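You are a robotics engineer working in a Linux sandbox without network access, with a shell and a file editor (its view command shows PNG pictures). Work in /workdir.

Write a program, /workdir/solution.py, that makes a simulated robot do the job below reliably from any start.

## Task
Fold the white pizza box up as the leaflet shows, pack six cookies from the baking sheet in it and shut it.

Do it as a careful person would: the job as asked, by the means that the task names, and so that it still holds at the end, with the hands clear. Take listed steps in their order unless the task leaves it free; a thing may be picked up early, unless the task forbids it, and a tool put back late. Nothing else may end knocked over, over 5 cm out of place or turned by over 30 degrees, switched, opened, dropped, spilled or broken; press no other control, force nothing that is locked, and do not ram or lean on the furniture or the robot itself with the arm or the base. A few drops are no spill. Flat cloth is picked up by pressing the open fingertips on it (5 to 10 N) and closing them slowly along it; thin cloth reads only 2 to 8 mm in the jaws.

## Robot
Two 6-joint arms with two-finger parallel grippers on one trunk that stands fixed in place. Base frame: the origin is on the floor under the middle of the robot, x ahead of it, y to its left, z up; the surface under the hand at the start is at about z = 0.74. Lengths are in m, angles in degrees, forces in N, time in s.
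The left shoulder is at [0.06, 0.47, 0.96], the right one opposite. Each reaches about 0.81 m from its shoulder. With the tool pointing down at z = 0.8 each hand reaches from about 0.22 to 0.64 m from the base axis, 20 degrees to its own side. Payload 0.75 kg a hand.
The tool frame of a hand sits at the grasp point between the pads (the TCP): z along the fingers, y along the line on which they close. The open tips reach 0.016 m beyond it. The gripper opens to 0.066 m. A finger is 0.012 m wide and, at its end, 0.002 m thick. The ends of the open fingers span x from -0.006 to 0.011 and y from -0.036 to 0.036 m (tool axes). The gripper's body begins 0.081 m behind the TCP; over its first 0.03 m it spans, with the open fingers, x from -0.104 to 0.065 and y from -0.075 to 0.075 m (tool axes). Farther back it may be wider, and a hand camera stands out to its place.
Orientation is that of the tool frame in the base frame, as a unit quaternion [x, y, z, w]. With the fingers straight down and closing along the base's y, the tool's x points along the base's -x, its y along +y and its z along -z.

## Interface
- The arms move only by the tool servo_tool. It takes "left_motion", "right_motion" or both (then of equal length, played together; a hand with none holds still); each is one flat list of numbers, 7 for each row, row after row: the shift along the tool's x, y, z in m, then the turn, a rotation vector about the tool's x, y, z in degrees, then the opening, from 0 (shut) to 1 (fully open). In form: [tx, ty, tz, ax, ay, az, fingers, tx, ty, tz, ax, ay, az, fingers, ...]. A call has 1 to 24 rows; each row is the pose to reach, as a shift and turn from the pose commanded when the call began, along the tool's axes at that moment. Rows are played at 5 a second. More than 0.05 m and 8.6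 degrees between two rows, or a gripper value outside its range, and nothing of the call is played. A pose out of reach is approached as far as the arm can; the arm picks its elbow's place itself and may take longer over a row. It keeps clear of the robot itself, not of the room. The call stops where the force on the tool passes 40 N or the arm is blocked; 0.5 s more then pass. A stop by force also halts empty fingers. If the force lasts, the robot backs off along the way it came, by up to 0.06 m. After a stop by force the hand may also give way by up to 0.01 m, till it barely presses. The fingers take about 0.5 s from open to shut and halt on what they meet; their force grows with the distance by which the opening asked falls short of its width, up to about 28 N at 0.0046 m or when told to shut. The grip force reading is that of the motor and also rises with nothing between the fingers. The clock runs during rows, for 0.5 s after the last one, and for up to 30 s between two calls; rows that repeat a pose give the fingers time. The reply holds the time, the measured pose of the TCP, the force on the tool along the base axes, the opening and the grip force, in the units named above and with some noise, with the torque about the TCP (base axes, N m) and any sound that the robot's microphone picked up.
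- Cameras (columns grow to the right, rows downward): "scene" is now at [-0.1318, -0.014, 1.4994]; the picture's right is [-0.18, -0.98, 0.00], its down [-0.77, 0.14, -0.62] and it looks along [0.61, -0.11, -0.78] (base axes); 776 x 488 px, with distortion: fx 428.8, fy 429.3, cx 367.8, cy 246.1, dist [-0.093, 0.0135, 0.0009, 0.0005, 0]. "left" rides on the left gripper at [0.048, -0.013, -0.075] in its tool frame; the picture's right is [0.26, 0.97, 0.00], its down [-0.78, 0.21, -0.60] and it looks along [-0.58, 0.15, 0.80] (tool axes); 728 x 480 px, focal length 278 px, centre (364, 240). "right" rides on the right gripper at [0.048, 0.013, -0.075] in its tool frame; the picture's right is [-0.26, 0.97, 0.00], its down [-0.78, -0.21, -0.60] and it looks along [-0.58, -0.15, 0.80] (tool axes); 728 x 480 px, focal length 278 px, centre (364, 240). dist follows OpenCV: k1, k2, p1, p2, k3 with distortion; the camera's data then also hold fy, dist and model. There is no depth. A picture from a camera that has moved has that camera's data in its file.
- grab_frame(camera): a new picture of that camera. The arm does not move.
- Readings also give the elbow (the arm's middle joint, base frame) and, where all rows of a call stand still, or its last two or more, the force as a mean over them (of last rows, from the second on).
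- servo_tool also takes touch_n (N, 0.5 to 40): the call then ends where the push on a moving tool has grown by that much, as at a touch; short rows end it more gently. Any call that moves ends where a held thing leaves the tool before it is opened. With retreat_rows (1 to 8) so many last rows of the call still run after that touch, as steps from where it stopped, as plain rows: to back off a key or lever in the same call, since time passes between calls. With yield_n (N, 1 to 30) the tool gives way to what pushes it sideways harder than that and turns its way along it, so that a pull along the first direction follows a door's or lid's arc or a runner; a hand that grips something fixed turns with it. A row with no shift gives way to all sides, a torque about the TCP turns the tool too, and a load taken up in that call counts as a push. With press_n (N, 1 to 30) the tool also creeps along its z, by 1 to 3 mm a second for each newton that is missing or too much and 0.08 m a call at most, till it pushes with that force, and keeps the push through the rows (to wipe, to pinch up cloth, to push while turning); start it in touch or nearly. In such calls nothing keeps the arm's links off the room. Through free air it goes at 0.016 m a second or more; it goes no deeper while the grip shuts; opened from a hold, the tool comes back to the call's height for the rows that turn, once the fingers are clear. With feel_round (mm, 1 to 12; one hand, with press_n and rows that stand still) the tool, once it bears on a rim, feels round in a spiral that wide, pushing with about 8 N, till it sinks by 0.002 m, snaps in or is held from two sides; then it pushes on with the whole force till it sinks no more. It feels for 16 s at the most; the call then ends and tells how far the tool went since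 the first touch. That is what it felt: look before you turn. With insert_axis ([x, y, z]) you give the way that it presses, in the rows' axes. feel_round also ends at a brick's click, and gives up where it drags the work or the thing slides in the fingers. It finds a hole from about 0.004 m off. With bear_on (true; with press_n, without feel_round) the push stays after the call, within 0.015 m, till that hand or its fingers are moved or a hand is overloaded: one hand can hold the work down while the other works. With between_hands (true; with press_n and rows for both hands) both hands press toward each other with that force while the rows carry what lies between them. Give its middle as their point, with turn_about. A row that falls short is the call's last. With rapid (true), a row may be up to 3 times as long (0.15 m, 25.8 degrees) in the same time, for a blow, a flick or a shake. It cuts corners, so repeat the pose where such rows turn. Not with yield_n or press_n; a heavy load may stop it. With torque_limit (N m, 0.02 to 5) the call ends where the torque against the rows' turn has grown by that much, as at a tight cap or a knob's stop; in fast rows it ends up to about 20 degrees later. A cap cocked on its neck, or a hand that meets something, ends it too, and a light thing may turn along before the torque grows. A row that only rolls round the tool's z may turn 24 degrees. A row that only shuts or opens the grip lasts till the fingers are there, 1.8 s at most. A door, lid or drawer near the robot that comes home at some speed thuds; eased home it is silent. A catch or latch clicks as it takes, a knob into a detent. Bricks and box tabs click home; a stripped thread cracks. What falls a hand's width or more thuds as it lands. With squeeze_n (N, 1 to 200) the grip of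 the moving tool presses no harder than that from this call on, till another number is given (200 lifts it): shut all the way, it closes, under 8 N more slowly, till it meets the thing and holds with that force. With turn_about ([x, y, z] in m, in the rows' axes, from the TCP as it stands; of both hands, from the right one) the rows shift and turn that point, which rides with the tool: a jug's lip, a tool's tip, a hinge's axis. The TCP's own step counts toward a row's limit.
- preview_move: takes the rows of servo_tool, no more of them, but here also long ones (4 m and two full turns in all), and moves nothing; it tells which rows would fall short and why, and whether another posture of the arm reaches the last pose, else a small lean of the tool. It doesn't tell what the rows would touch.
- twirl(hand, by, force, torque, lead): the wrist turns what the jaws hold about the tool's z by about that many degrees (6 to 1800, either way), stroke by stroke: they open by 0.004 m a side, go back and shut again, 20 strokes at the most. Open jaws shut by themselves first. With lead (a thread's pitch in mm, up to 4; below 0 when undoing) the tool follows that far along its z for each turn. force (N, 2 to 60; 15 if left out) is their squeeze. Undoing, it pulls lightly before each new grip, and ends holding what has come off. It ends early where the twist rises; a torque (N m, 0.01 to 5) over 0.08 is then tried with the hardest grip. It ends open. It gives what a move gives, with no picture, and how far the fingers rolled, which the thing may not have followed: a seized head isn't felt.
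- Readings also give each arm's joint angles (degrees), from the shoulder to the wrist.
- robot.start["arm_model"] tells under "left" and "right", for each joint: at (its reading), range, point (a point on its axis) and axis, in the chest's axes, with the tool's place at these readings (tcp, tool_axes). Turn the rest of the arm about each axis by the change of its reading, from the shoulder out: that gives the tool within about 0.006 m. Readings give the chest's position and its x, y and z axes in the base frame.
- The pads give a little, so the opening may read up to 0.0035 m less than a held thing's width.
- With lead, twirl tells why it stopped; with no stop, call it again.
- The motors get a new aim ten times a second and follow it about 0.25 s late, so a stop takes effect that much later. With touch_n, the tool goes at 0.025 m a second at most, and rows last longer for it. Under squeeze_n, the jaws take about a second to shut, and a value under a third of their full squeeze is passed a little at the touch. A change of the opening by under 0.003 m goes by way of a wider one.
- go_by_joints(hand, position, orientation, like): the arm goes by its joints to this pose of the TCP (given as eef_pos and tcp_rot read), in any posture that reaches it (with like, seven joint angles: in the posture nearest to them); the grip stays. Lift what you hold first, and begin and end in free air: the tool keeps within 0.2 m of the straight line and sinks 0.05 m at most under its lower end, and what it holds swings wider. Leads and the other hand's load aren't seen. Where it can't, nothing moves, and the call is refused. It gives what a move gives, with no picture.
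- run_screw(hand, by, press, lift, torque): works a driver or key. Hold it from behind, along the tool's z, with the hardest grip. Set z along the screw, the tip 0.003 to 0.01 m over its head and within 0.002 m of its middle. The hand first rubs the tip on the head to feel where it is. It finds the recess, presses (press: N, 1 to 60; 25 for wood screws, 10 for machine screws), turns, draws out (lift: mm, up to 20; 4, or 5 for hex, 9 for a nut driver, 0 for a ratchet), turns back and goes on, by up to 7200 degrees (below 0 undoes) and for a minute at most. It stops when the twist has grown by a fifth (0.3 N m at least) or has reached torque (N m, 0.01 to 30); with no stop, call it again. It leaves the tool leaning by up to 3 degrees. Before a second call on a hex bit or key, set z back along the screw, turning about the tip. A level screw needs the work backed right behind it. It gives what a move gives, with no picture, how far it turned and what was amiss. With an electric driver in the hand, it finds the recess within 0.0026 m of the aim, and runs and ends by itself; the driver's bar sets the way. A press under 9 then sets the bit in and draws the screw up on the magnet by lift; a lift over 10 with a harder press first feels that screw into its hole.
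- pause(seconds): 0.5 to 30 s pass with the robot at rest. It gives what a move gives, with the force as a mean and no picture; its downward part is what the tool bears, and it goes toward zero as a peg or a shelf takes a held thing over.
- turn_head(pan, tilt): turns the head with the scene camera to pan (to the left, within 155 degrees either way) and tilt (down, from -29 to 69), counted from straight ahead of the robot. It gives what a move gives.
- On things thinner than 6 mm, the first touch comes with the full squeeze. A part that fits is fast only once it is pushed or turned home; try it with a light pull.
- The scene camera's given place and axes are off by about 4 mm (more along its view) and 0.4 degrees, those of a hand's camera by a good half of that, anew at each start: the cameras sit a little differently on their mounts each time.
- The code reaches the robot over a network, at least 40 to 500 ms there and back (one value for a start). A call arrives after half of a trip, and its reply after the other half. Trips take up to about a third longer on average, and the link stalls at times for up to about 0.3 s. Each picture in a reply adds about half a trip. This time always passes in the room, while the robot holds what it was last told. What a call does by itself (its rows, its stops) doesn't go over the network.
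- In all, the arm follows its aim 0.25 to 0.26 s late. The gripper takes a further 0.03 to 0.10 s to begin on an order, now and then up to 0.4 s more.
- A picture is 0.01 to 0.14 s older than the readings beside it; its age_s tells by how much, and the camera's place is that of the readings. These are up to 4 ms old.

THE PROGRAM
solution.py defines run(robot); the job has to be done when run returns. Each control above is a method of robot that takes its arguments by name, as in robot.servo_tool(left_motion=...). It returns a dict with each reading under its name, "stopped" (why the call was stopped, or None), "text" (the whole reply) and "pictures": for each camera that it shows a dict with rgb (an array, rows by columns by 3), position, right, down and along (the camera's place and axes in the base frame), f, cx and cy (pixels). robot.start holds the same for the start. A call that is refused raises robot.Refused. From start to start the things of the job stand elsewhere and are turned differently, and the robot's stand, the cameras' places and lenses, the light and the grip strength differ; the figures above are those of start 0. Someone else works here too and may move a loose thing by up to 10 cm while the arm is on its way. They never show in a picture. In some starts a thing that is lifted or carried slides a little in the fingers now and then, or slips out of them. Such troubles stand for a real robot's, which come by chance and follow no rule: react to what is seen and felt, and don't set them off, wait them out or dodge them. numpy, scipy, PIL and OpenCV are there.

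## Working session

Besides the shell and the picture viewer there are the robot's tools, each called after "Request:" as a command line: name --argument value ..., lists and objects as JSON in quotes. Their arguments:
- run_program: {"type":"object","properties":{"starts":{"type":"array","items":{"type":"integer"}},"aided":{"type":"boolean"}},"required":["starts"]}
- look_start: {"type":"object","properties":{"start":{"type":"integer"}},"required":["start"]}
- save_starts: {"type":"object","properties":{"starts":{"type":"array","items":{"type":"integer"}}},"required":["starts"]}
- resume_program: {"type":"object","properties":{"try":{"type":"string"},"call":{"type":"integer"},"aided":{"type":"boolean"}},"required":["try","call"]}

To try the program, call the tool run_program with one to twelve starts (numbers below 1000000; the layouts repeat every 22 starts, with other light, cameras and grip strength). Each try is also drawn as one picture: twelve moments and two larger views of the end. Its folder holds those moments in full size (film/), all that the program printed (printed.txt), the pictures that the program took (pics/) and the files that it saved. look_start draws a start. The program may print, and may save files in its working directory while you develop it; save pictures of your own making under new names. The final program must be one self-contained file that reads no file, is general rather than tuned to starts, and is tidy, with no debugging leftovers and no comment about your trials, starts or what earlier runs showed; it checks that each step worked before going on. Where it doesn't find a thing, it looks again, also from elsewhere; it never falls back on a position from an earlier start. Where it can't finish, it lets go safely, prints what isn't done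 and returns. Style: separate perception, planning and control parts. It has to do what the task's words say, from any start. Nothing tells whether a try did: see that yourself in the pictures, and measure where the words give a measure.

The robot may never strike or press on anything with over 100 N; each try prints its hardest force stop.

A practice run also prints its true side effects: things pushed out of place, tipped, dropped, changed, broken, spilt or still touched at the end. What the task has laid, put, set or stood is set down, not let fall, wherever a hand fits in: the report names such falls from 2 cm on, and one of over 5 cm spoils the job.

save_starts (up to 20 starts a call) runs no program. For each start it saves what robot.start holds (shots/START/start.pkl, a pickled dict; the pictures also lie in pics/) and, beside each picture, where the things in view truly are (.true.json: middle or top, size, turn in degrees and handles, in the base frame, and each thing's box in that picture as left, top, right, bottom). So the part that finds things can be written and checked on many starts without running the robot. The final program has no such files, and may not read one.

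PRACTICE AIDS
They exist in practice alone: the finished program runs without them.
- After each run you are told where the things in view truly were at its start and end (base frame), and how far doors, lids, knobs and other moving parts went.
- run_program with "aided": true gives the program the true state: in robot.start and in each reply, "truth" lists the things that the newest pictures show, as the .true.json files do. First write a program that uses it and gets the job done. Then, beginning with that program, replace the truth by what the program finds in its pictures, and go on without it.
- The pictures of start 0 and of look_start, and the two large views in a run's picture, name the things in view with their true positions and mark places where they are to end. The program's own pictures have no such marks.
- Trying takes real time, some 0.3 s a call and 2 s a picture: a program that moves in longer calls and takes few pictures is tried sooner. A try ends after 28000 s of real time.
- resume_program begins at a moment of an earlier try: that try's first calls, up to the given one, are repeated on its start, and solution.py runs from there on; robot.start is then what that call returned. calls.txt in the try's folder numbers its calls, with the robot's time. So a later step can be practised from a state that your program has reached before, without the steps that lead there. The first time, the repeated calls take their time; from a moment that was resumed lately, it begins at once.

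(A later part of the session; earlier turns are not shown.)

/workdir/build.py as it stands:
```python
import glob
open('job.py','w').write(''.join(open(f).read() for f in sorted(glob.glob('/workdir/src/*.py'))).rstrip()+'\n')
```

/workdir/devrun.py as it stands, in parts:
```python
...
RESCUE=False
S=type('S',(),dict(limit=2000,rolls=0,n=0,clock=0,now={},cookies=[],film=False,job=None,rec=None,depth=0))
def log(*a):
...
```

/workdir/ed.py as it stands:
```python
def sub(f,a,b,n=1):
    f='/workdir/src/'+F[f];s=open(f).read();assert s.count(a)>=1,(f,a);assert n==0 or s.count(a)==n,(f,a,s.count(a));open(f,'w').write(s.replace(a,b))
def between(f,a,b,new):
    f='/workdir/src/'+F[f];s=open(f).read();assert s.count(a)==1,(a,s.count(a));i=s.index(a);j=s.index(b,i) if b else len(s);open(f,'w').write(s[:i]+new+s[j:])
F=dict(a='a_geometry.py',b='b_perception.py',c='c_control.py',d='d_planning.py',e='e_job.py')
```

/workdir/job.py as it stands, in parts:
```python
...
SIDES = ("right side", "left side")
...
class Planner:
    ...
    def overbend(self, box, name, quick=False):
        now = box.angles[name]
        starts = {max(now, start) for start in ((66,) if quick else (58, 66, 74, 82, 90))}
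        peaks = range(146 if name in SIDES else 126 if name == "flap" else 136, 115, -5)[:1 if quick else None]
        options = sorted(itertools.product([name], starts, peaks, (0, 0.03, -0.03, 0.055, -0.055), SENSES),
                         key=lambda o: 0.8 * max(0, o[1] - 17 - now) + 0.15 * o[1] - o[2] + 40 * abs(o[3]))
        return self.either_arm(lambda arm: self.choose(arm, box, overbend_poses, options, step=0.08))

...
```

```bash
cd /workdir && cat src/c_control.py
```

```text
# ============================================================================
# Control
# ============================================================================

OPEN = 0.066
TIP = vec(0.003, 0, 0.016)      # the middle of the fingertips, from the TCP

# A pose of the fingertips. `press` is a downward force (N), borne `lever` from their middle along the jaws.
Pose = namedtuple("Pose", "tip axes opening press lever", defaults=(None, None, None))
Chain = namedtuple("Chain", "tip axes jacobian points")
Row = namedtuple("Row", "tip axes opening angles drift press lever")


def shifted(pose, shift=0.0, **changes):
    return pose._replace(tip=pose.tip + shift, **changes)


def backed(pose, distance, **changes):
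    return shifted(pose, -pose.axes[:, 2] * distance, **changes)


class Stopped(Setback):
    """The robot ended a move early."""


class Slipped(Stopped):
    """What the fingers held has left them."""


class Link:
    """The robot's controls and its newest readings."""

    def __init__(self, robot):
        self.robot = robot
        self.readings = dict(robot.start)
        self.clicks = 0
        self.arms = []

    def call(self, control, **arguments):
        try:
            reply = getattr(self.robot, control)(**arguments)
        except self.robot.Refused as refusal:
            raise Setback(f"{control} was refused: {refusal}") from None
        self.readings.update(reply)
        self.clicks += reply["text"].count("click")
        return reply

    def wait(self, seconds):
        self.call("pause", seconds=seconds)


class Joints:
    """Kinematics of one six-joint arm with a spherical wrist."""

    USED = [0, 1, 3, 4, 5, 6]
    UPPER_ARM, FOREARM, HAND = vec(0.0595, 0, 0.3), 0.3, vec(0, 0, 0.1997) + TIP

    def __init__(self, start, hand):
        model = start["arm_model"][hand]
        self.limits = np.array(model["range"])[self.USED]
        self.shoulder = vec(*model["point"][1]) + start["chest position"]
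        self.signs = vec(-1, 1, 1, -1, 1, -1) if hand == "left" else np.ones(6)

    def forward(self, angles):
        q = angles * self.signs
        waist = rot_z(q[0])
        elbow = self.shoulder + waist @ rot_y(q[1]) @ self.UPPER_ARM
        forearm = waist @ rot_y(q[1] + q[2])
        wrist = elbow + forearm[:, 2] * self.FOREARM
        rolled = forearm @ rot_z(q[3])
        axes = rolled @ rot_y(q[4]) @ rot_z(q[5])
        tip = wrist + axes @ self.HAND
        points = np.array([self.shoulder, self.shoulder, elbow, wrist - forearm[:, 2] * 0.1, wrist,
                           wrist + axes[:, 2] * 0.1047])
        lines = np.array([UP, waist[:, 1], waist[:, 1], forearm[:, 2], rolled[:, 1], axes[:, 2]])
        lines *= self.signs[:, None]
        return Chain(tip, axes, np.c_[cross(lines, tip - points), lines].T, points)

    def inverse(self, tip, axes, near=None):
        """The joint angles for a pose, and by how much they miss it."""
        x, y, z = tip - axes @ self.HAND - self.shoulder
        upper, fore = math.hypot(*self.UPPER_ARM), self.FOREARM
        kink = math.atan2(self.UPPER_ARM[0], self.UPPER_ARM[2])
        wanted = math.hypot(x, y, z)
        span = min(max(wanted, 0.06), upper + fore - 1e-4)
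        waist = math.degrees(math.atan2(y, x))
        shoulder = math.degrees(math.atan2(math.hypot(x, y), z) - kink
                                - math.acos((upper ** 2 + span ** 2 - fore ** 2) / (2 * upper * span)))
        elbow = math.degrees(kink + math.pi - math.acos((upper ** 2 + fore ** 2 - span ** 2) / (2 * upper * fore)))
        rest = (rot_z(waist) @ rot_y(shoulder + elbow)).T @ axes
        wrist = [math.atan2(rest[1, 2], rest[0, 2]), math.acos(min(1, rest[2, 2])), math.atan2(rest[2, 1], -rest[2, 0])]
        angles = vec(waist, shoulder, elbow, *map(math.degrees, wrist)) * self.signs
        if near is not None:
            angles[3::2] += 360 * np.round((near[3::2] - angles[3::2]) / 360)
        allowed = np.minimum(np.maximum(angles, self.limits[:, 0]), self.limits[:, 1])
        return allowed, abs(wanted - span) + math.radians(np.abs(allowed - angles).max())


# Balls (x, y, z, radius) that cover the shut hand, from the fingertips. The first eight are the fingers'.
HAND_BALLS = MM * np.array(
    [(0, s * y, -z, r) for s in (1, -1) for y, z, r in ((1, 6, 5), (4, 20, 9), (9, 40, 15), (11, 65, 21))]
    + [(0, y, -112, 24) for y in (-55, -20, 20, 55)]
    + [(45, 0, -98, 24), (40, 0, -125, 25), (-45, 0, -128, 31), (-76, 0, -128, 31)]
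    + [(0, 0, -165, 40), (0, 0, -216, 45)])
BLOCK_END = 15      # the ball at the end of the hand's back block, whose corners stand out of it


def balls(chain, opening):
    hand = HAND_BALLS.copy()
    hand[:8, 1] += np.sign(hand[:8, 1]) * opening / 2
    hand[:, :3] = chain.tip + hand[:, :3] @ chain.axes.T
    return np.r_[hand, np.c_[np.linspace(chain.points[3], chain.points[2], 6), np.full(6, 0.042)]]


class Arm:
    """Drives one arm so that its true fingertips follow a path, allowing for its errors, sag and give."""

    GIVE = vec(0.9, 0.2, 0.2, 0.8, 0.37, 3.0)           # degrees a joint gives per N m
    SAG = vec(0, 1.04, 0.7, 3.2, 2.56, 0)               # degrees per kg m of the arm's own weight
    LAG = vec(0.1, 0.11, 0.23, 0.14, 0.22, 0.16)        # degrees a joint trails by friction
    LAG_BY_LOAD = vec(0, 0.62, 0.18, 0, 0, 0)

    def __init__(self, link, hand):
        self.link, self.hand = link, hand
        link.arms.append(self)
        self.believed = Joints(link.readings, hand)     # the arm as the robot reads it
        self.joints = copy.copy(self.believed)          # the arm in the scene camera's frame
        self.errors = np.zeros(14)      # joint offsets, the camera's shift (mm) and turn, the shoulder's shift (mm)
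        self.drift = np.zeros(6)        # the way each joint last went, from -1 to 1
        self.opening, self.press, self.lever = min(OPEN, self.width()), 0.0, 0.0
        self.parked = False
        (tip, axes), camera = self.read_pose(), given_pose(link.readings["pictures"][hand])
        self.mount = (camera[0] - tip) @ axes, axes.T @ camera[1]
        self.settle()

    def correct(self, errors):
        self.errors = errors
        self.joints.shoulder = self.believed.shoulder + vec(*errors[12:], 0) * MM

    def reading(self, name):
        return self.link.readings[f"{self.hand}_{name}"]

    def width(self):
        return self.reading("gripper_width")

    def read_pose(self):
        axes = Rotation.from_quat(self.reading("tcp_rot")).as_matrix()
        return self.reading("eef_pos") + axes @ TIP, axes

    def angles(self, picture=None):
        """The joint angles by the newest readings, or by the given place of the camera in a picture."""
        tip, axes = self.read_pose()
        if picture:
            position, axes = given_pose(picture)
            axes = axes @ self.mount[1].T
            tip = position - axes @ self.mount[0]
        return self.believed.inverse(tip, axes, np.array(self.reading("joint angles"))[Joints.USED])[0]

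    def true_pose(self):
        return Pose(*self.joints.forward(self.angles() + self.errors[:6])[:2])

    def aim(self):
        return Pose(*self.joints.forward(self.aimed + self.errors[:6])[:2])

    def camera_pose(self, angles, errors):
        tip, axes = self.believed.forward(angles + errors[:6])[:2]
        return (tip + axes @ (self.mount[0] + errors[6:9] * MM) + vec(*errors[12:], 0) * MM,
                axes @ self.mount[1] @ turn(errors[9:12]))

    def body(self, angles=None, opening=None):
        """Hand and forearm as balls, both where they truly are and where the robot believes them to be."""
        angles = self.aimed + self.errors[:6] if angles is None else angles
        opening = self.opening if opening is None else opening
        return np.array([balls(self.joints.forward(angles), opening),
                         balls(self.believed.forward(angles - self.errors[:6]), opening)])

    def outline(self):
        points = self.joints.forward(self.aimed).points
        return np.r_[self.body()[0], np.c_[np.linspace(points[1], points[2], 7), np.full(7, 0.05)]]

    def settle(self):
        """Take where the arm has come to rest as the start of the next move."""
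        self.aimed = self.angles()
        self.commanded = self.command_for(self.aimed, self.drift, 0, 0)

    def command_for(self, angles, drift, press, lever):
        chain = self.believed.forward(angles)
        lines, load = chain.jacobian[3:].T, np.zeros(6)
        for centre, count, mass in ((chain.points[2], 2, 0.6), (chain.points[4], 4, 1.0),
                                    (chain.tip - chain.axes[:, 2] * 0.116, 6, 1.06)):
            load[:count] -= mass * cross(lines[:count], centre - chain.points[:count])[:, 2]
        trail = self.SAG * load - drift * (self.LAG + self.LAG_BY_LOAD * np.abs(load))
        torques = chain.jacobian.T @ np.r_[press * UP, cross(chain.axes[:, 1] * lever, press * UP)]
        return self.believed.forward(angles - trail - self.GIVE * torques)[:2]

    def rows_for(self, poses, step, swing):
        here, grip = self.aim(), vec(self.opening, self.press, self.lever)
        angles, drift, offsets, rows = self.aimed, self.drift, self.errors[:6], []
        for pose in poses:
            goal = vec(*(old if new is None else new for old, new in zip(grip, pose[2:])))
            twist = turn_of(here.axes.T @ pose.axes)
            count = int(max(math.dist(here.tip, pose.tip) / step, np.linalg.norm(twist) / swing)) + 1
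            for share in np.arange(1, count + 1) / count:
                true, miss = self.joints.inverse(here.tip + (pose.tip - here.tip) * share,
                                                 here.axes @ turn(twist * share), angles + offsets)
                if miss > 2 * MM:
                    raise Setback(f"the {self.hand} arm cannot reach")
                opening, press, lever = goal if share == 1 else grip + (goal - grip) * share
                drift, angles = np.clip(drift + (true - offsets - angles) / 0.15, -1, 1), true - offsets
                if press > 3:
                    drift[1] = 1
                rows.append(Row(*self.command_for(angles, drift, press, lever), opening, angles, drift, press, lever))
            here, grip = pose, goal
        return self.playable(rows)

    def playable(self, rows):
        """Split rows that are too long, and merge steps of the jaws too small to be made directly."""
        (tip, axes), out = self.commanded, []
        for row in rows:
            twist = turn_of(axes.T @ row.axes)
            count = int(max(math.dist(tip, row.tip) / 0.045, np.linalg.norm(twist) / 8.3)) + 1
            out += [row._replace(tip=tip + (row.tip - tip) * share, axes=axes @ turn(twist * share))
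                    for share in np.arange(1, count + 1) / count]
            tip, axes = row[:2]
        opening, least = self.opening, 3.2 * MM
        for i, row in enumerate(out):
            last = out[-1].opening
            wanted = last if all(abs(later.opening - last) < least for later in out[i:]) else row.opening
            opening = wanted if abs(wanted - opening) >= least else opening
            out[i] = row._replace(opening=opening)
        return out

    def move(self, poses, step=0.03, swing=7, hold=1, **options):
        """Go through these poses in rows of at most `step` and `swing`, then stand for `hold` rows."""
        rows = self.rows_for(poses, step, swing)
        rows += rows[-1:] * hold
        self.parked = False
        for first in range(0, len(rows), 24):
            part = rows[first:first + 24]
            tip, axes = self.commanded
            motion = [float(value) for row in part
                      for value in (*(row.tip - row.axes @ TIP - tip + axes @ TIP) @ axes, *turn_of(axes.T @ row.axes),
                                    np.clip(row.opening / OPEN, 0, 1))]
            reply = self.link.call("servo_tool", **{self.hand + "_motion": motion}, **options)
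            self.commanded = part[-1][:2]
            self.opening, self.aimed, self.drift, self.press, self.lever = part[-1][2:]
            if reply["stopped"]:
                self.recover()
                raise (Slipped if "left the tool" in reply["stopped"] else Stopped)(reply["stopped"])
            if "short" in reply["text"]:
                self.press = 0.0
                self.settle()
                raise Stopped(f"the {self.hand} arm fell short")
        if self.press == 0:
            self.settle()

    def recover(self):
        """A stop ends the push of both arms; the other one takes up its push again."""
        presses = [(arm, arm.press) for arm in self.link.arms if arm is not self and arm.press]
        for arm in self.link.arms:
            arm.press = 0.0
            arm.settle()
        for arm, press in presses:
            with contextlib.suppress(Setback):
                arm.move([arm.aim()._replace(press=press)])

    def reach(self, pose, slack=1.2 * MM, **options):
        """Move to a pose, and once more if the hand came to rest beside it."""
        self.move([pose], **options)
        if math.dist(self.true_pose().tip, pose.tip) > slack:
            self.move([pose], **options)

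    def push(self, poses, **options):
        """Move through poses in which the card may slide out from between the fingers."""
        for _ in range(3):
            with contextlib.suppress(Slipped):
                return self.move(poses, **options)
            poses = poses[-1:]

    def descend(self, poses, **options):
        """Push through these poses without ever rising, and again while the hand stays above the last."""
        for _ in range(4):
            top = self.aim().tip[2]
            with contextlib.suppress(Slipped):
                self.move([shifted(pose, UP * min(0, top - pose.tip[2])) for pose in poses], **options)
                if self.true_pose().tip[2] < poses[-1].tip[2] + 2.5 * MM:
                    return
            poses = poses[-1:]

    def overhead(self, tip, axes, height, near):
        """A point at this height over the tip, drawn in toward the shoulder if it is out of reach."""
        outward = unit(vec(*(tip - self.joints.shoulder)[:2], 0))
        for back in np.arange(0, 0.12, 0.01):
            point = vec(*tip[:2], max(tip[2], height)) - outward * back
            angles, miss = self.joints.inverse(point, axes, near)
            if miss < 1e-4 and angles[2] > min(22, near[2] - 1):
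                break
        return point, angles

    def travel(self, pose, height, hold=1):
        """Rise to `height`, swing over by the joints, and come down to the pose."""
        here = self.aim()
        start, first = self.overhead(here.tip, here.axes, height, self.aimed + self.errors[:6])
        end, last = self.overhead(pose.tip, pose.axes, height, self.joints.inverse(pose.tip, pose.axes)[0])
        way = [Pose(start, here.axes)] if start[2] > here.tip[2] + 2 * MM else []
        count = int(np.abs(last - first).max() / 25) + 1
        for share in np.arange(1, count + 1) / count:
            angles = first + (last - first) * share
            tip, axes = self.joints.forward(angles)[:2]
            level = start[2] + (end[2] - start[2]) * share
            way.append(Pose(self.overhead(tip, axes, level, angles)[0], axes, pose.opening))
        self.move(way + [pose], step=0.04, swing=8, hold=hold)

    def shut(self, squeeze=200, opening=0.0):
        """Close the jaws, wait until they stand still, and give their width."""
        self.push([self.aim()._replace(opening=opening)], hold=3, squeeze_n=squeeze)
        for _ in range(5):
            before = self.width()
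            if before < 4 * MM:
                break
            self.link.wait(0.5)
            if before - self.width() < 0.6 * MM:
                break
        return self.width()

    def let_go(self, opening, distance):
        here = self.aim()._replace(opening=min(OPEN, max(opening, self.width() + 0.012)))
        self.push([here, here, backed(here, distance)], hold=0)

    def lift(self, shift):
        """Stop pressing, and then move away by this much."""
        here = self.aim()._replace(press=0)
        self.move([shifted(here, UP * 3 * MM), shifted(here, shift)], hold=0)

    def withdraw(self):
        """From wherever the hand is: stop pressing, open, and back away by the first way that works."""
        here = self.aim()._replace(press=0)
        opening = min(OPEN, self.width() + 0.02)
        for ways in ([shifted(here, UP * 4 * MM)], [shifted(here, UP * 4 * MM, opening=opening)],
                     [backed(here, 0.05), shifted(here, UP * 0.05), backed(here, 0.025)]):
            for way in ways:
                try:
                    self.move([way], hold=2)
                    break
                except Setback:
                    continue
```

```bash
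cd /workdir && for s in 30 29 31 33 35 23 27 41; do echo "== $s"; grep -A6 "plan overbend . ([rl]s" runs/065_start$s/log.txt | grep "plan overbend\|s=" | sed -E 's/\|.*//; s/look#[0-9]+r m[0-9.]+ //' | awk '/plan/{p=$0;n=0;next}{n++; if(n==2||1) l=$0; if (l ~ /[rl]s=/) {print p, "->", l}}' | sed -E 's/ +/ /g' | cut -c1-120; done
```

```text
== 30
 196 plan overbend r (ls,(66.337),136,0,1) c1 -> 237 (360,-272,168)[-3 5 0] ls=81/80 
 334 plan overbend r (rs,(71.461),136,0,-1) c1 -> 339 (464,-261,177)[-3 5 -0] ls=84/79 
 334 plan overbend r (rs,(71.461),136,0,-1) c1 -> 375 (465,-263,177)[-3 6 -0] rs=79/79 ls=84/79 
 334 plan overbend r (rs,(71.461),136,0,-1) c1 -> 384 look#171l m0.74 (466,-263,177)[-2 6 -0] ls=83/79 
== 29
 197 plan overbend r (rs,(68.176),136,0.03,-1) c1 -> 237 (495,-182,174)[-6 12 -0] rs=80/80 BAD 
 376 plan overbend r (ls,(69.557),136,0,1) c1 -> 417 (361,-202,180)[-7 10 0] ls=81/80 BAD 
== 31
 182 plan overbend r (ls,(71.215),136,0.055,1) c1 -> 225 (346,-274,195)[0 -0 -0] ls=83/81 
 299 plan overbend r (rs,58,136,0,-1) c1 -> 305 (455,-262,176)[-0 1 1] ls=85/81 
 299 plan overbend r (rs,58,136,0,-1) c1 -> 342 (452,-264,175)[0 1 0] rs=81/80 ls=85/81 
 299 plan overbend r (rs,58,136,0,-1) c1 -> 345 (452,-264,175)[0 1 0] ls=85/81 
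== 33
 168 plan overbend r (rs,(62.484),136,-0.03,-1) c1 -> 208 (480,-247,189)[4 -1 -0] rs=81/80 
 291 plan overbend r (ls,(66.971),136,0,1) c1 -> 329 (387,-252,181)[3 -1 1] ls=82/81 
== 35
 213 plan overbend r (ls,(72.752),136,0,1) c1 -> 249 (349,-176,181)[2 -5 0] ls=82/80 
 338 plan overbend r (rs,66,136,0,-1) c1 -> 342 (474,-157,177)[3 -5 1] ls=86/80 
 338 plan overbend r (rs,66,136,0,-1) c1 -> 376 (469,-159,176)[2 -5 0] rs=80/80 ls=86/80 
 338 plan overbend r (rs,66,136,0,-1) c1 -> 386 look#194l m0.66 (469,-158,176)[2 -4 0] ls=87/80 
== 23
 198 plan overbend r (ls,(63.637),136,0,1) c1 -> 238 (346,-73,159)[-1 -3 -0] ls=82/81 
 368 plan overbend r (rs,66,136,-0.055,-1) c1 -> 371 (384,-105,159)[-0 -4 -0] ls=85/80 
 368 plan overbend r (rs,66,136,-0.055,-1) c1 -> 407 (384,-101,158)[-1 -3 -1] rs=80/79 ls=86/80 
== 27
 228 plan overbend r (ls,58,136,0,1) c1 -> 266 (335,-242,193)[-1 -3 0] ls=82/80 
 351 plan overbend r (rs,(71.005),136,0,-1) c1 -> 355 (454,-260,177)[-1 -4 0] ls=85/80 
 351 plan overbend r (rs,(71.005),136,0,-1) c1 -> 391 (454,-261,177)[-1 -4 -0] rs=80/80 ls=85/80 
 351 plan overbend r (rs,(71.005),136,0,-1) c1 -> 393 (454,-261,177)[-1 -4 -0] ls=85/80 
== 41
 176 plan overbend r (rs,(61.602),136,0,-1) c1 -> 217 (483,-244,182)[5 -3 -0] rs=80/80 
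 304 plan overbend r (ls,(68.804),136,0,1) c1 -> 344 (386,-230,180)[3 -2 0] ls=81/79 
```

```bash
cd /workdir && PYTHONPATH=/workdir python3 - <<'E'
from ed import *
sub('d','range(146 if name in SIDES else 126','range(140 if name in SIDES else 126')
E
python3 build.py; sed -i 's/limit=2000/limit=2800/' devrun.py solution.py; diff devrun.py solution.py; : > variant.py; (timeout 300 python3 dry2.py 9 & timeout 300 python3 dry2.py 8; wait); cat src/b_perception.py | sed -n 330,571p
```

```text
8 19s/925s (379,-275,168) ls p140 rs (430,-275,180) p140 lbe rbe lfe rfe fw (385,-290,180) (370,-215,150) roll(0,0.05,1,-30)c2/10/1 rollL!10 llw (385,-185,160) p136 lf p126 rlw (460,-185,170) p136 pack cr0/0 cr0/0 cr15/0 cr5/0 cr15/0 Sl0/0 cr0/0 shut 0 tuck(20,24,50,-1)c1 bs(10,0,-90)c1
9 31s/980s (368,-261,191) ls p140 rs (430,-261,180) p140 lbe rbe lfe (415,-276,180) rfe fw (400,-276,190) (370,-216,150) roll(0,0.05,1,-30)c2/10/1 rollL!10 llw (385,-201,155) p136 lf p126 rlw (385,-246,190) p136 (385,-216,180) pack cr0/0 cr5/0 Sl10/0 cr0/0 cr5/0 cr15/0!10/0 Sl0/0 cr0/0 shut 0 tuck(20,24,50,-1)c2 bs(10,0,90)c2


def find_discs(view, white, centre, span, cell=MM):
    """Iced cookie tops in the level square round `centre`, the best seen first."""
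    line = np.arange(-span, span, cell)
    grid = centre + np.stack(np.broadcast_arrays(line[:, None], line[None], 0), -1)
    colours = sample(view.rgb, view.project(grid)[0]) / white
    iced = cv2.morphologyEx(purple(colours).astype(np.float32), cv2.MORPH_CLOSE, np.ones((3, 3)))
    near = np.arange(-0.04, 0.04 + cell / 2, cell)
    radius = np.hypot(near[:, None], near[None])

    def share(mask, inner, outer):
        ring = ((radius >= inner) & (radius < outer)).astype(np.float32)
        return cv2.filter2D(mask.astype(np.float32), -1, ring / ring.sum(), borderType=cv2.BORDER_CONSTANT)

    icing = COOKIE_RADIUS - 1.5 * MM
    filled = share(iced, 0, icing)
    worth = cv2.GaussianBlur(filled - 0.8 * share(iced, icing + MM, icing + 6 * MM), (0, 0), 1)
    on_white = share(pale(colours), icing + 6 * MM, 0.04)
    discs = []
    while worth.max() > 0.4:
        i, j = np.unravel_index(worth.argmax(), worth.shape)
        discs.append(Disc(grid[i, j], filled[i, j], on_white[i, j]))
        cv2.circle(worth, (int(j), int(i)), round(1.5 * COOKIE_RADIUS / cell), 0, -1)
    return discs


class TableMap:
    """Where the table is, and what lies or stands on it besides the box."""

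    CELL = 4 * MM
    CORNER = vec(0.16, -0.8)

    def __init__(self):
        self.grid = np.dstack([np.mgrid[:170, :380].transpose(1, 2, 0) * self.CELL + self.CORNER,
                               np.full((170, 380), TABLE)])
        self.table, self.things, self.standing = np.zeros((3, 170, 380), bool)
        self.distances = {}

    def update(self, view, box, white, arms, cookies):
        hidden = np.zeros(view.clear.shape, np.uint8)
        for name in NAMES:
            outline = np.rint(view.project(box.corners(name))[0]).astype(np.int32)
            cv2.fillConvexPoly(hidden, outline, 1)
            cv2.polylines(hidden, [outline], True, 1, 7)
        pixels, depths = view.project(arms[:, :3])
        for pixel, radius in zip(np.rint(pixels).astype(int), arms[:, 3] / depths * view.focal):
            cv2.circle(hidden, tuple(pixel.tolist()), int(radius * 1.5) + 3, 1, -1)
        pixels = view.project(self.grid)[0]
        seen = sample(view.clear * (1 - hidden), pixels) > 0.9
        colours = sample(view.rgb, pixels) / white + 1e-3
        red, green, blue = np.moveaxis(colours, -1, 0)
        wood = (green > 0.72 * red) & (blue < 0.85 * red) & (blue < 0.9 * green) & (red > 0.45)
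        mat = (green > 0.97 * red) & (blue < 1.3 * green) & (green > 0.35) & (green < 0.75)
        block = np.ones((3, 3))
        things = cv2.morphologyEx((seen & (pale(colours) | purple(colours))).astype(np.uint8), cv2.MORPH_OPEN,
                                  np.ones((2, 2)))
        things = cv2.morphologyEx(things, cv2.MORPH_CLOSE, block, iterations=3) > 0
        standing = cv2.blur((seen & pale(colours) & (green > 0.92 * red)).astype(np.float32), (9, 9)) > 0.7
        standing = cv2.dilate(cv2.morphologyEx(standing.astype(np.uint8), cv2.MORPH_OPEN, block, iterations=2),
                              block, iterations=2) > 0
        for cookie in cookies:
            standing &= np.linalg.norm(self.grid[..., :2] - cookie[:2], axis=2) > 0.08
        self.table |= seen & (wood | mat)
        self.things = np.where(seen, things, self.things)
        self.standing |= standing & things
        under = np.zeros(self.table.shape, np.uint8)
        for name in ("bottom", "lid") if box.angles["back"] < 3 else ("bottom",):
            cv2.fillConvexPoly(under, np.rint(self.cells(box.corners(name))[:, ::-1]).astype(np.int32), 1)
        self.things &= under == 0
        support = cv2.morphologyEx((self.table | self.things).astype(np.uint8), cv2.MORPH_OPEN, block)
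        self.distances = {"things": self.distance_to(self.things),
                          "standing": self.distance_to(self.standing),
                          "edge": self.near_edge(support > 0, seen)}

    def cells(self, points):
        return (points[..., :2] - self.CORNER) / self.CELL

    def distance_to(self, mask):
        """Distance to the marked cells, below zero within them."""
        outside, inside = (cv2.distanceTransform(m.astype(np.uint8), cv2.DIST_L2, 3) for m in (~mask, mask))
        return np.clip(outside - inside, -200, 200) * self.CELL

    def near_edge(self, support, seen):
        """Distance beyond a straight line along the nearest cells that are known to be table."""
        first = np.where(support.any(0), support.argmax(0), len(support))
        columns = np.flatnonzero((np.abs(self.grid[0, :, 1]) < 0.5) & (first < 70))
        if len(columns) < 20:
            return self.grid[..., 0] - 0.25
        line = least_squares(lambda k: k[0] + k[1] * self.grid[0, columns, 1] - first[columns],
                             [np.percentile(first[columns], 20), 0], loss="cauchy").x
        return (np.arange(len(support))[:, None] - line[0] - line[1] * self.grid[..., 1]) * self.CELL

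    def distance(self, kind, points):
        """How far these points are from the `things`, from what is `standing`, or from the table's `edge`."""
        cells = np.clip(np.rint(self.cells(points)), 0, vec(*self.table.shape) - 1).astype(int)
        return self.distances[kind][cells[..., 0], cells[..., 1]]


def given_pose(picture):
    axes = np.array([picture["right"], picture["down"], picture["along"]]).T
    return vec(*picture["position"]), Rotation.from_matrix(axes).as_matrix()


class Calibration:
    """Learns an arm's errors from where its camera is seen to be, and from its fingertips' height at a touch."""

    SPREADS = np.r_[np.repeat([4, 4, 1.5, 0.2], 3), 6, 6]

    def __init__(self, arm):
        self.arm = arm
        self.sights, self.taps = [], []

    def sight(self, angles, view):
        tip = -self.arm.mount[0] @ self.arm.mount[1]

        def misfit(errors):
            position, axes = self.arm.camera_pose(angles, errors)
            return np.r_[(view.position - position + (view.axes - axes) @ tip) / MM, 3 * turn_of(view.axes @ axes.T)]

        self.add(self.sights, misfit)

    def tap(self, height):
        angles, forward = self.arm.angles(), self.arm.believed.forward
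        self.add(self.taps, lambda errors: 3 * (forward(angles + errors[:6]).tip[2:] - height) / MM)

    def add(self, equations, misfit):
        """Keep a measurement as linear equations, and solve them all; the newest sights count the most."""
        equations.append(None)
        for _ in range(3):
            errors = self.arm.errors
            offset = misfit(errors)
            slopes = np.array([misfit(errors + step) - offset for step in 0.01 * np.eye(14)]).T / 0.01
            equations[-1] = slopes, slopes @ errors - offset
            weights = [0.4 + 0.6 * 0.9 ** age + 3 * 0.3 ** age for age in range(len(self.sights))[::-1]]
            normal, pull = np.diag(self.SPREADS ** -2.0), np.zeros(14)
            for weight, (slopes, target) in zip(weights + [1] * len(self.taps), self.sights + self.taps):
                if slopes is not equations[-1][0]:
                    weight /= 1 + np.mean((slopes @ errors - target) ** 2) / 4
                normal += weight * slopes.T @ slopes
                pull += weight * slopes.T @ target
            self.arm.correct(np.linalg.solve(normal, pull))


class Eyes:
    """Takes the pictures, and keeps what is known of the box, the cookies, the table and the arms' errors."""

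    def __init__(self, link, arms):
        self.link, self.arms = link, arms
        self.table = TableMap()
        self.calibrations = {arm: Calibration(arm) for arm in arms}
        self.box = self.scene_pose = self.white = None
        self.cookies, self.strangers = [], []

    def picture(self, camera):
        return self.link.call("grab_frame", camera=camera)["pictures"][camera]

    def hand_view(self, arm):
        picture = self.picture(arm.hand)
        angles = arm.angles(picture)
        return View(picture, *arm.camera_pose(angles, arm.errors), (2 * MM, 0.3)), angles

    def find_blank(self):
        """Search the table for the flat blank, and set the scene camera's place by it."""
        picture = self.picture("scene")
        view = View(picture, *given_pose(picture), (4 * MM, 0.4))
        places = search_box(view, Box(0.4, -0.1, 0), 0.3, range(0, 360, 3), count=5)
        seen = locate([view], places, {}, ())
        if seen.match < 0.65 or support(seen.views, seen.box)[1].sum() < 120:
            return False
        view = seen.views[0]
        self.box, _ = fit_box([view], seen.box, {}, vec(1, 1) * MM)
        self.scene_pose = view.position, view.axes
        self.white = card_colour(view, self.box)
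        discs = self.discs_on_table(view)
        self.cookies = [disc.top for disc in discs if disc.on_white > 0.12]
        self.strangers = [disc.top for disc in discs if disc.on_white <= 0.12]
        self.chart(view)
        return True

    def chart(self, view):
        bodies = np.concatenate([arm.outline() for arm in self.arms])
        self.table.update(view, self.box, self.white, bodies, self.cookies)

    def look(self, arm=None, guesses=(), give=3.0):
        """Update the box from the scene camera and, if an arm is given, from that hand's too."""
        views = [View(self.picture("scene"), *self.scene_pose, (0.5 * MM, 0.03))]
        if arm:
            view, angles = self.hand_view(arm)
            views.append(view)
        seen = track(views, self.box, guesses, give)
        if seen.match < 0.45:
            raise Setback("the box does not look as expected")
        for name in (name for options in guesses if len(options[0]) == 1 for name in options[0]):
            if seen.spread[name] > 4:
                raise Setback(f"the {name} cannot be seen")
        self.box = seen.box
        self.chart(seen.views[0])
        if arm and bears_out(seen.views[1], seen.box, 25, 0.5):
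            self.calibrations[arm].sight(angles, seen.views[1])
        return seen

    def discs_on_table(self, view):
        centre = vec(0.45, 0.05, TABLE + 4 * MM + COOKIE_HEIGHT)
        return [disc for disc in find_discs(view, self.white, centre, 0.48, 2 * MM) if disc.filled > 0.55]

    def count_cookies(self, view):
        """The cookies' tops: discs on the sheet's paper, in the box, or dropped where no other disc lay."""
        def dropped(disc):
            return (disc.filled > 0.8 and self.box.y - 0.15 < disc.top[1] < 0.4 and disc.top[0] < 0.62
                    and all(math.dist(disc.top, other) > 0.07 for other in self.strangers))

        def in_place(disc):
            return disc.on_white > 0.12 or self.box.holds(disc.top)

        discs = self.discs_on_table(view)
        missing = sum(map(in_place, discs)) < 6
        self.cookies = [disc.top for disc in discs if in_place(disc) or missing and dropped(disc)]

    def cookies_near(self, view, top, span):
        """Cookie tops that a hand camera shows round this place, the nearest first."""
        white = self.white * np.percentile(view.rgb[::4, ::4, 1], 95) / self.white[1]
        discs = find_discs(view, white, top, span)
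        return sorted((disc.top for disc in discs), key=lambda seen: math.dist(seen, top))

    def sight(self, arm):
        """Learn the errors of an arm that may still be far off, from where its camera sees the flat blank."""
        (view, angles), calibration = self.hand_view(arm), self.calibrations[arm]
        view.slack = 0.02, 3
        doubt = 0.3 ** len(calibration.sights)
        spread = np.r_[1.5, 1.2, 1.5, 2, 2, 3.5, np.zeros(8)] * doubt
        trials = []
        for change in np.random.default_rng(0).normal(size=(int(20 + 250 * doubt), 14)) * spread:
            trial = copy.copy(view)
            trial.position, trial.axes = arm.camera_pose(angles, arm.errors + change)
            trials.append(trial)
        trials = sorted(trials, key=lambda trial: -merit([trial], self.box, 4 * MM))[:4]
        for trial in trials:
            fit_box([trial], self.box, {}, vec(9, 6, 4, 3, 2, 1, 1) * MM, play=(1e-5, 1e-5, 1e-3))
        view = max(trials, key=lambda trial: merit([trial], self.box))
        if bears_out(view, self.box, 35, 0.65):
            calibration.sight(angles, view)
```

Request:
run_program --starts '[30,29,22,24,25,26,28,32,34,36,37,38]' --aided true

```text
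start 30: the program ran to its end; ended at 1462 s after 837 calls; force stops 0; side effects: none; picture: runs/066_start30/film.png
truly, at the start (base frame, m): white pizza box middle [0.379, -0.275, 0.741], turned 168.0 degrees; cookie middle [0.478, 0.087, 0.753], turned -64.0 degrees; white pizza box inside top [0.379, -0.276, 0.743], turned 168.0 degrees; cookie middle [0.323, -0.01, 0.753], turned 146.0 degrees; cookie middle [0.487, 0.008, 0.753], turned -14.0 degrees; cookie middle [0.405, -0.001, 0.753], turned -114.0 degrees; cookie middle [0.396, 0.079, 0.753], turned -164.0 degrees; cookie middle [0.315, 0.07, 0.753], turned 96.0 degrees; baking sheet middle [0.401, 0.039, 0.742], turned -84.0 degrees; stand pillar middle [0.516, 0.252, 0.789], turned -90.0 degrees; white pizza box right front ear middle [0.287, -0.125, 0.741], turned to -0.0 degrees (shut 90.0, open 0.0); stand pillar middle [0.568, 0.252, 0.789], turned -90.0 degrees; white pizza box inner wall middle [0.416, -0.098, 0.741], turned to 0.0 degrees (shut 90.0, open 0.0); white pizza box front wall middle [0.405, -0.151, 0.741], turned to -0.0 degrees (shut 90.0, open 0.0); white pizza box right side middle [0.261, -0.25, 0.741], turned to 0.0 degrees (shut 90.0, open 0.0); white pizza box wall top middle [0.41, -0.125, 0.741], turned to -0.0 degrees (shut 90.0, open 0.0)
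truly, at the end (base frame, m): white pizza box middle [0.357, -0.205, 0.741], turned -172.0 degrees; white pizza box right back ear middle [0.302, -0.312, 0.766], turned to 90.0 degrees (shut 90.0, open 0.0); white pizza box back wall middle [0.372, -0.306, 0.766], turned to 87.4 degrees (shut 90.0, open 0.0); white pizza box lid middle [0.358, -0.212, 0.79], turned to 92.5 degrees (shut 90.0, open 0.0); white pizza box right lid wing middle [0.267, -0.221, 0.771], turned to 91.3 degrees (shut 90.0, open 0.0); white pizza box right side middle [0.261, -0.218, 0.766], turned to 89.7 degrees (shut 90.0, open 0.0); pink ice cream ball middle [0.526, 0.34, 0.771], turned -20.0 degrees; stand pillar middle [0.516, 0.252, 0.789], turned -90.0 degrees; white pizza box left side middle [0.453, -0.191, 0.766], turned to 89.5 degrees (shut 90.0, open 0.0); purple ice cream ball middle [0.596, 0.34, 0.771], turned 120.0 degrees; stand pillar middle [0.568, 0.252, 0.789], turned -90.0 degrees; purple t-shirt middle [0.339, -0.807, 0.771]; white pizza box wall top middle [0.343, -0.107, 0.789], turned to 92.8 degrees (shut 90.0, open 0.0); white pizza box right front ear middle [0.276, -0.117, 0.766], turned to 89.6 degrees (shut 90.0, open 0.0); white pizza box lid flap middle [0.344, -0.115, 0.77], turned to 87.1 degrees (shut 90.0, open 0.0); white pizza box inner wall middle [0.343, -0.111, 0.766], turned to 86.3 degrees (shut 90.0, open 0.0)
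truly, parts that move: white pizza box right front ear turns from 90 (shut) to 0 (open) degrees: -0 at the start, -3.2 to 142.6 on the way, 89.6 at the end; white pizza box inner wall turns from 90 (shut) to 0 (open) degrees: 0 at the start, 0 to 110.3 on the way, 86.3 at the end; white pizza box front wall turns from 90 (shut) to 0 (open) degrees: -0 at the start, -0.2 to 90.6 on the way, 89.4 at the end; white pizza box right side turns from 90 (shut) to 0 (open) degrees: 0 at the start, 0 to 136.7 on the way, 89.7 at the end; white pizza box wall top turns from 90 (shut) to 0 (open) degrees: -0 at the start, -0 to 97.1 on the way, 92.8 at the end; white pizza box left front ear turns from 90 (shut) to 0 (open) degrees: -0 at the start, -3.7 to 149.3 on the way, 89.6 at the end; white pizza box lid turns from 90 (shut) to 0 (open) degrees: 0 at the start, -1.4 to 92.5 on the way, 92.5 at the end; white pizza box right lid wing turns from 90 (shut) to 0 (open) degrees: 0 at the start, 0 to 165.1 on the way, 91.3 at the end
Done: the box is folded, packed with six cookies and shut.

start 29: the program ran to its end; ended at 1384 s after 815 calls; force stops 0; side effects: none; picture: runs/066_start29/film.png
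truly, at the start (base frame, m): white pizza box middle [0.468, -0.193, 0.741], turned 178.0 degrees; cookie middle [0.363, 0.145, 0.753], turned 140.0 degrees; white pizza box inside top [0.467, -0.194, 0.743], turned 178.0 degrees; cookie middle [0.446, 0.225, 0.753], turned -170.0 degrees; cookie middle [0.527, 0.145, 0.753], turned -20.0 degrees; cookie middle [0.528, 0.225, 0.753], turned -70.0 degrees; cookie middle [0.364, 0.225, 0.753], turned 90.0 degrees; cookie middle [0.445, 0.145, 0.753], turned -120.0 degrees; baking sheet middle [0.445, 0.185, 0.742], turned -90.0 degrees; white pizza box right front ear middle [0.351, -0.061, 0.741], turned to -0.0 degrees (shut 90.0, open 0.0); white pizza box front wall middle [0.472, -0.067, 0.741], turned to -0.0 degrees (shut 90.0, open 0.0); white pizza box wall top middle [0.473, -0.039, 0.741], turned to -0.0 degrees (shut 90.0, open 0.0); white pizza box inner wall middle [0.474, -0.013, 0.741], turned to 0.0 degrees (shut 90.0, open 0.0); white pizza box right side middle [0.347, -0.188, 0.741], turned to 0.0 degrees (shut 90.0, open 0.0); stand pillar middle [0.616, 0.302, 0.789], turned -90.0 degrees; white pizza box left front ear middle [0.592, -0.069, 0.741], turned to -0.0 degrees (shut 90.0, open 0.0)
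truly, at the end (base frame, m): white pizza box middle [0.483, -0.073, 0.741], turned -175.0 degrees; purple t-shirt middle [0.439, -0.757, 0.771]; baking sheet middle [0.445, 0.185, 0.742], turned -90.0 degrees; pink ice cream ball middle [0.626, 0.39, 0.771], turned -20.0 degrees; stand pillar middle [0.616, 0.302, 0.789], turned -90.0 degrees; white pizza box back wall middle [0.492, -0.175, 0.766], turned to 87.2 degrees (shut 90.0, open 0.0)
truly, parts that move: white pizza box right front ear turns from 90 (shut) to 0 (open) degrees: -0 at the start, -4.1 to 144.9 on the way, 89.6 at the end; white pizza box front wall turns from 90 (shut) to 0 (open) degrees: -0 at the start, -0.2 to 90.6 on the way, 89.4 at the end; white pizza box wall top turns from 90 (shut) to 0 (open) degrees: -0 at the start, -0.4 to 93.8 on the way, 93.2 at the end; white pizza box inner wall turns from 90 (shut) to 0 (open) degrees: 0 at the start, 0 to 111.2 on the way, 85.9 at the end; white pizza box right side turns from 90 (shut) to 0 (open) degrees: 0 at the start, 0 to 137.3 on the way, 89.6 at the end; white pizza box left front ear turns from 90 (shut) to 0 (open) degrees: -0 at the start, -4.6 to 149.4 on the way, 90 at the end; white pizza box right back ear turns from 90 (shut) to 0 (open) degrees: 0 at the start, -4.2 to 162.5 on the way, 89.8 at the end; white pizza box right lid wing turns from 90 (shut) to 0 (open) degrees: 0 at the start, 0 to 162.4 on the way, 89.9 at the end
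Done: the box is folded, packed with six cookies and shut.

start 22: the program ran to its end; ended at 1309 s after 763 calls; force stops 0; side effects: none; picture: runs/066_start22/film.png
truly, at the start (base frame, m): white pizza box middle [0.443, -0.223, 0.741], turned -161.0 degrees; cookie middle [0.407, 0.16, 0.753], turned -161.0 degrees; white pizza box inside top [0.443, -0.225, 0.743], turned -161.0 degrees; cookie middle [0.338, 0.068, 0.753], turned 149.0 degrees; cookie middle [0.489, 0.172, 0.753], turned -61.0 degrees; cookie middle [0.501, 0.093, 0.753], turned -11.0 degrees; cookie middle [0.419, 0.081, 0.753], turned -111.0 degrees; cookie middle [0.326, 0.148, 0.753], turned 99.0 degrees; baking sheet middle [0.413, 0.12, 0.742], turned -81.0 degrees; white pizza box right front ear middle [0.288, -0.142, 0.741], turned to -0.0 degrees (shut 90.0, open 0.0); white pizza box wall top middle [0.393, -0.078, 0.741], turned to -0.0 degrees (shut 90.0, open 0.0); white pizza box front wall middle [0.402, -0.104, 0.741], turned to -0.0 degrees (shut 90.0, open 0.0); white pizza box inner wall middle [0.385, -0.053, 0.741], turned to 0.0 degrees (shut 90.0, open 0.0); stand pillar middle [0.566, 0.302, 0.789], turned -90.0 degrees; white pizza box right side middle [0.329, -0.262, 0.741], turned to 0.0 degrees (shut 90.0, open 0.0); white pizza box left front ear middle [0.516, -0.064, 0.741], turned to -0.0 degrees (shut 90.0, open 0.0)
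truly, at the end (base frame, m): white pizza box middle [0.425, -0.077, 0.741], turned -179.0 degrees; white pizza box inside top [0.425, -0.079, 0.743], turned -179.0 degrees; pink ice cream ball middle [0.576, 0.39, 0.771], turned -20.0 degrees; stand pillar middle [0.566, 0.302, 0.789], turned -90.0 degrees; white pizza box back wall middle [0.426, -0.18, 0.766], turned to 87.4 degrees (shut 90.0, open 0.0); purple t-shirt middle [0.389, -0.757, 0.771]; stand pillar middle [0.618, 0.302, 0.789], turned -90.0 degrees; purple ice cream ball middle [0.646, 0.39, 0.771], turned 120.0 degrees; white pizza box right lid wing middle [0.333, -0.082, 0.771], turned to 90.8 degrees (shut 90.0, open 0.0); white pizza box right side middle [0.328, -0.078, 0.766], turned to 89.7 degrees (shut 90.0, open 0.0); white pizza box lid middle [0.425, -0.084, 0.79], turned to 92.3 degrees (shut 90.0, open 0.0); baking sheet middle [0.413, 0.12, 0.742], turned -81.0 degrees
truly, parts that move: white pizza box right front ear turns from 90 (shut) to 0 (open) degrees: -0 at the start, -4.8 to 146.6 on the way, 89.6 at the end; white pizza box wall top turns from 90 (shut) to 0 (open) degrees: -0 at the start, -0.3 to 97.3 on the way, 93.9 at the end; white pizza box front wall turns from 90 (shut) to 0 (open) degrees: -0 at the start, -0.1 to 90.6 on the way, 89.4 at the end; white pizza box inner wall turns from 90 (shut) to 0 (open) degrees: 0 at the start, 0 to 110 on the way, 85.2 at the end; white pizza box right side turns from 90 (shut) to 0 (open) degrees: 0 at the start, 0 to 137.8 on the way, 89.7 at the end; white pizza box left front ear turns from 90 (shut) to 0 (open) degrees: -0 at the start, -6.8 to 149.4 on the way, 89.6 at the end; white pizza box left side turns from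 90 (shut) to 0 (open) degrees: 0 at the start, 0 to 139.2 on the way, 90.2 at the end; white pizza box right back ear turns from 90 (shut) to 0 (open) degrees: 0 at the start, -1 to 162.1 on the way, 90 at the end
Done: the box is folded, packed with six cookies and shut.

start 24: the program ran to its end; ended at 1514 s after 880 calls; force stops 1, the hardest at 40 N; side effects: none; picture: runs/066_start24/film.png
truly, at the start (base frame, m): white pizza box middle [0.308, -0.201, 0.741], turned 152.0 degrees; cookie middle [0.506, 0.219, 0.753], turned -34.0 degrees; white pizza box inside top [0.307, -0.202, 0.743], turned 152.0 degrees; cookie middle [0.425, 0.21, 0.753], turned 66.0 degrees; cookie middle [0.515, 0.139, 0.753], turned -84.0 degrees; cookie middle [0.433, 0.13, 0.753], turned 16.0 degrees; cookie middle [0.343, 0.201, 0.753], turned 166.0 degrees; cookie middle [0.352, 0.122, 0.753], turned 116.0 degrees; white pizza box wall top middle [0.38, -0.065, 0.741], turned to -0.0 degrees (shut 90.0, open 0.0); white pizza box front wall middle [0.367, -0.09, 0.741], turned to -0.0 degrees (shut 90.0, open 0.0); white pizza box inner wall middle [0.393, -0.042, 0.741], turned to 0.0 degrees (shut 90.0, open 0.0); white pizza box right front ear middle [0.261, -0.031, 0.741], turned to 0.0 degrees (shut 90.0, open 0.0); white pizza box left front ear middle [0.474, -0.145, 0.741], turned to -0.0 degrees (shut 90.0, open 0.0); stand pillar middle [0.466, 0.352, 0.789], turned -90.0 degrees; white pizza box right side middle [0.201, -0.144, 0.741], turned to 0.0 degrees (shut 90.0, open 0.0); stand pillar middle [0.518, 0.352, 0.789], turned -90.0 degrees
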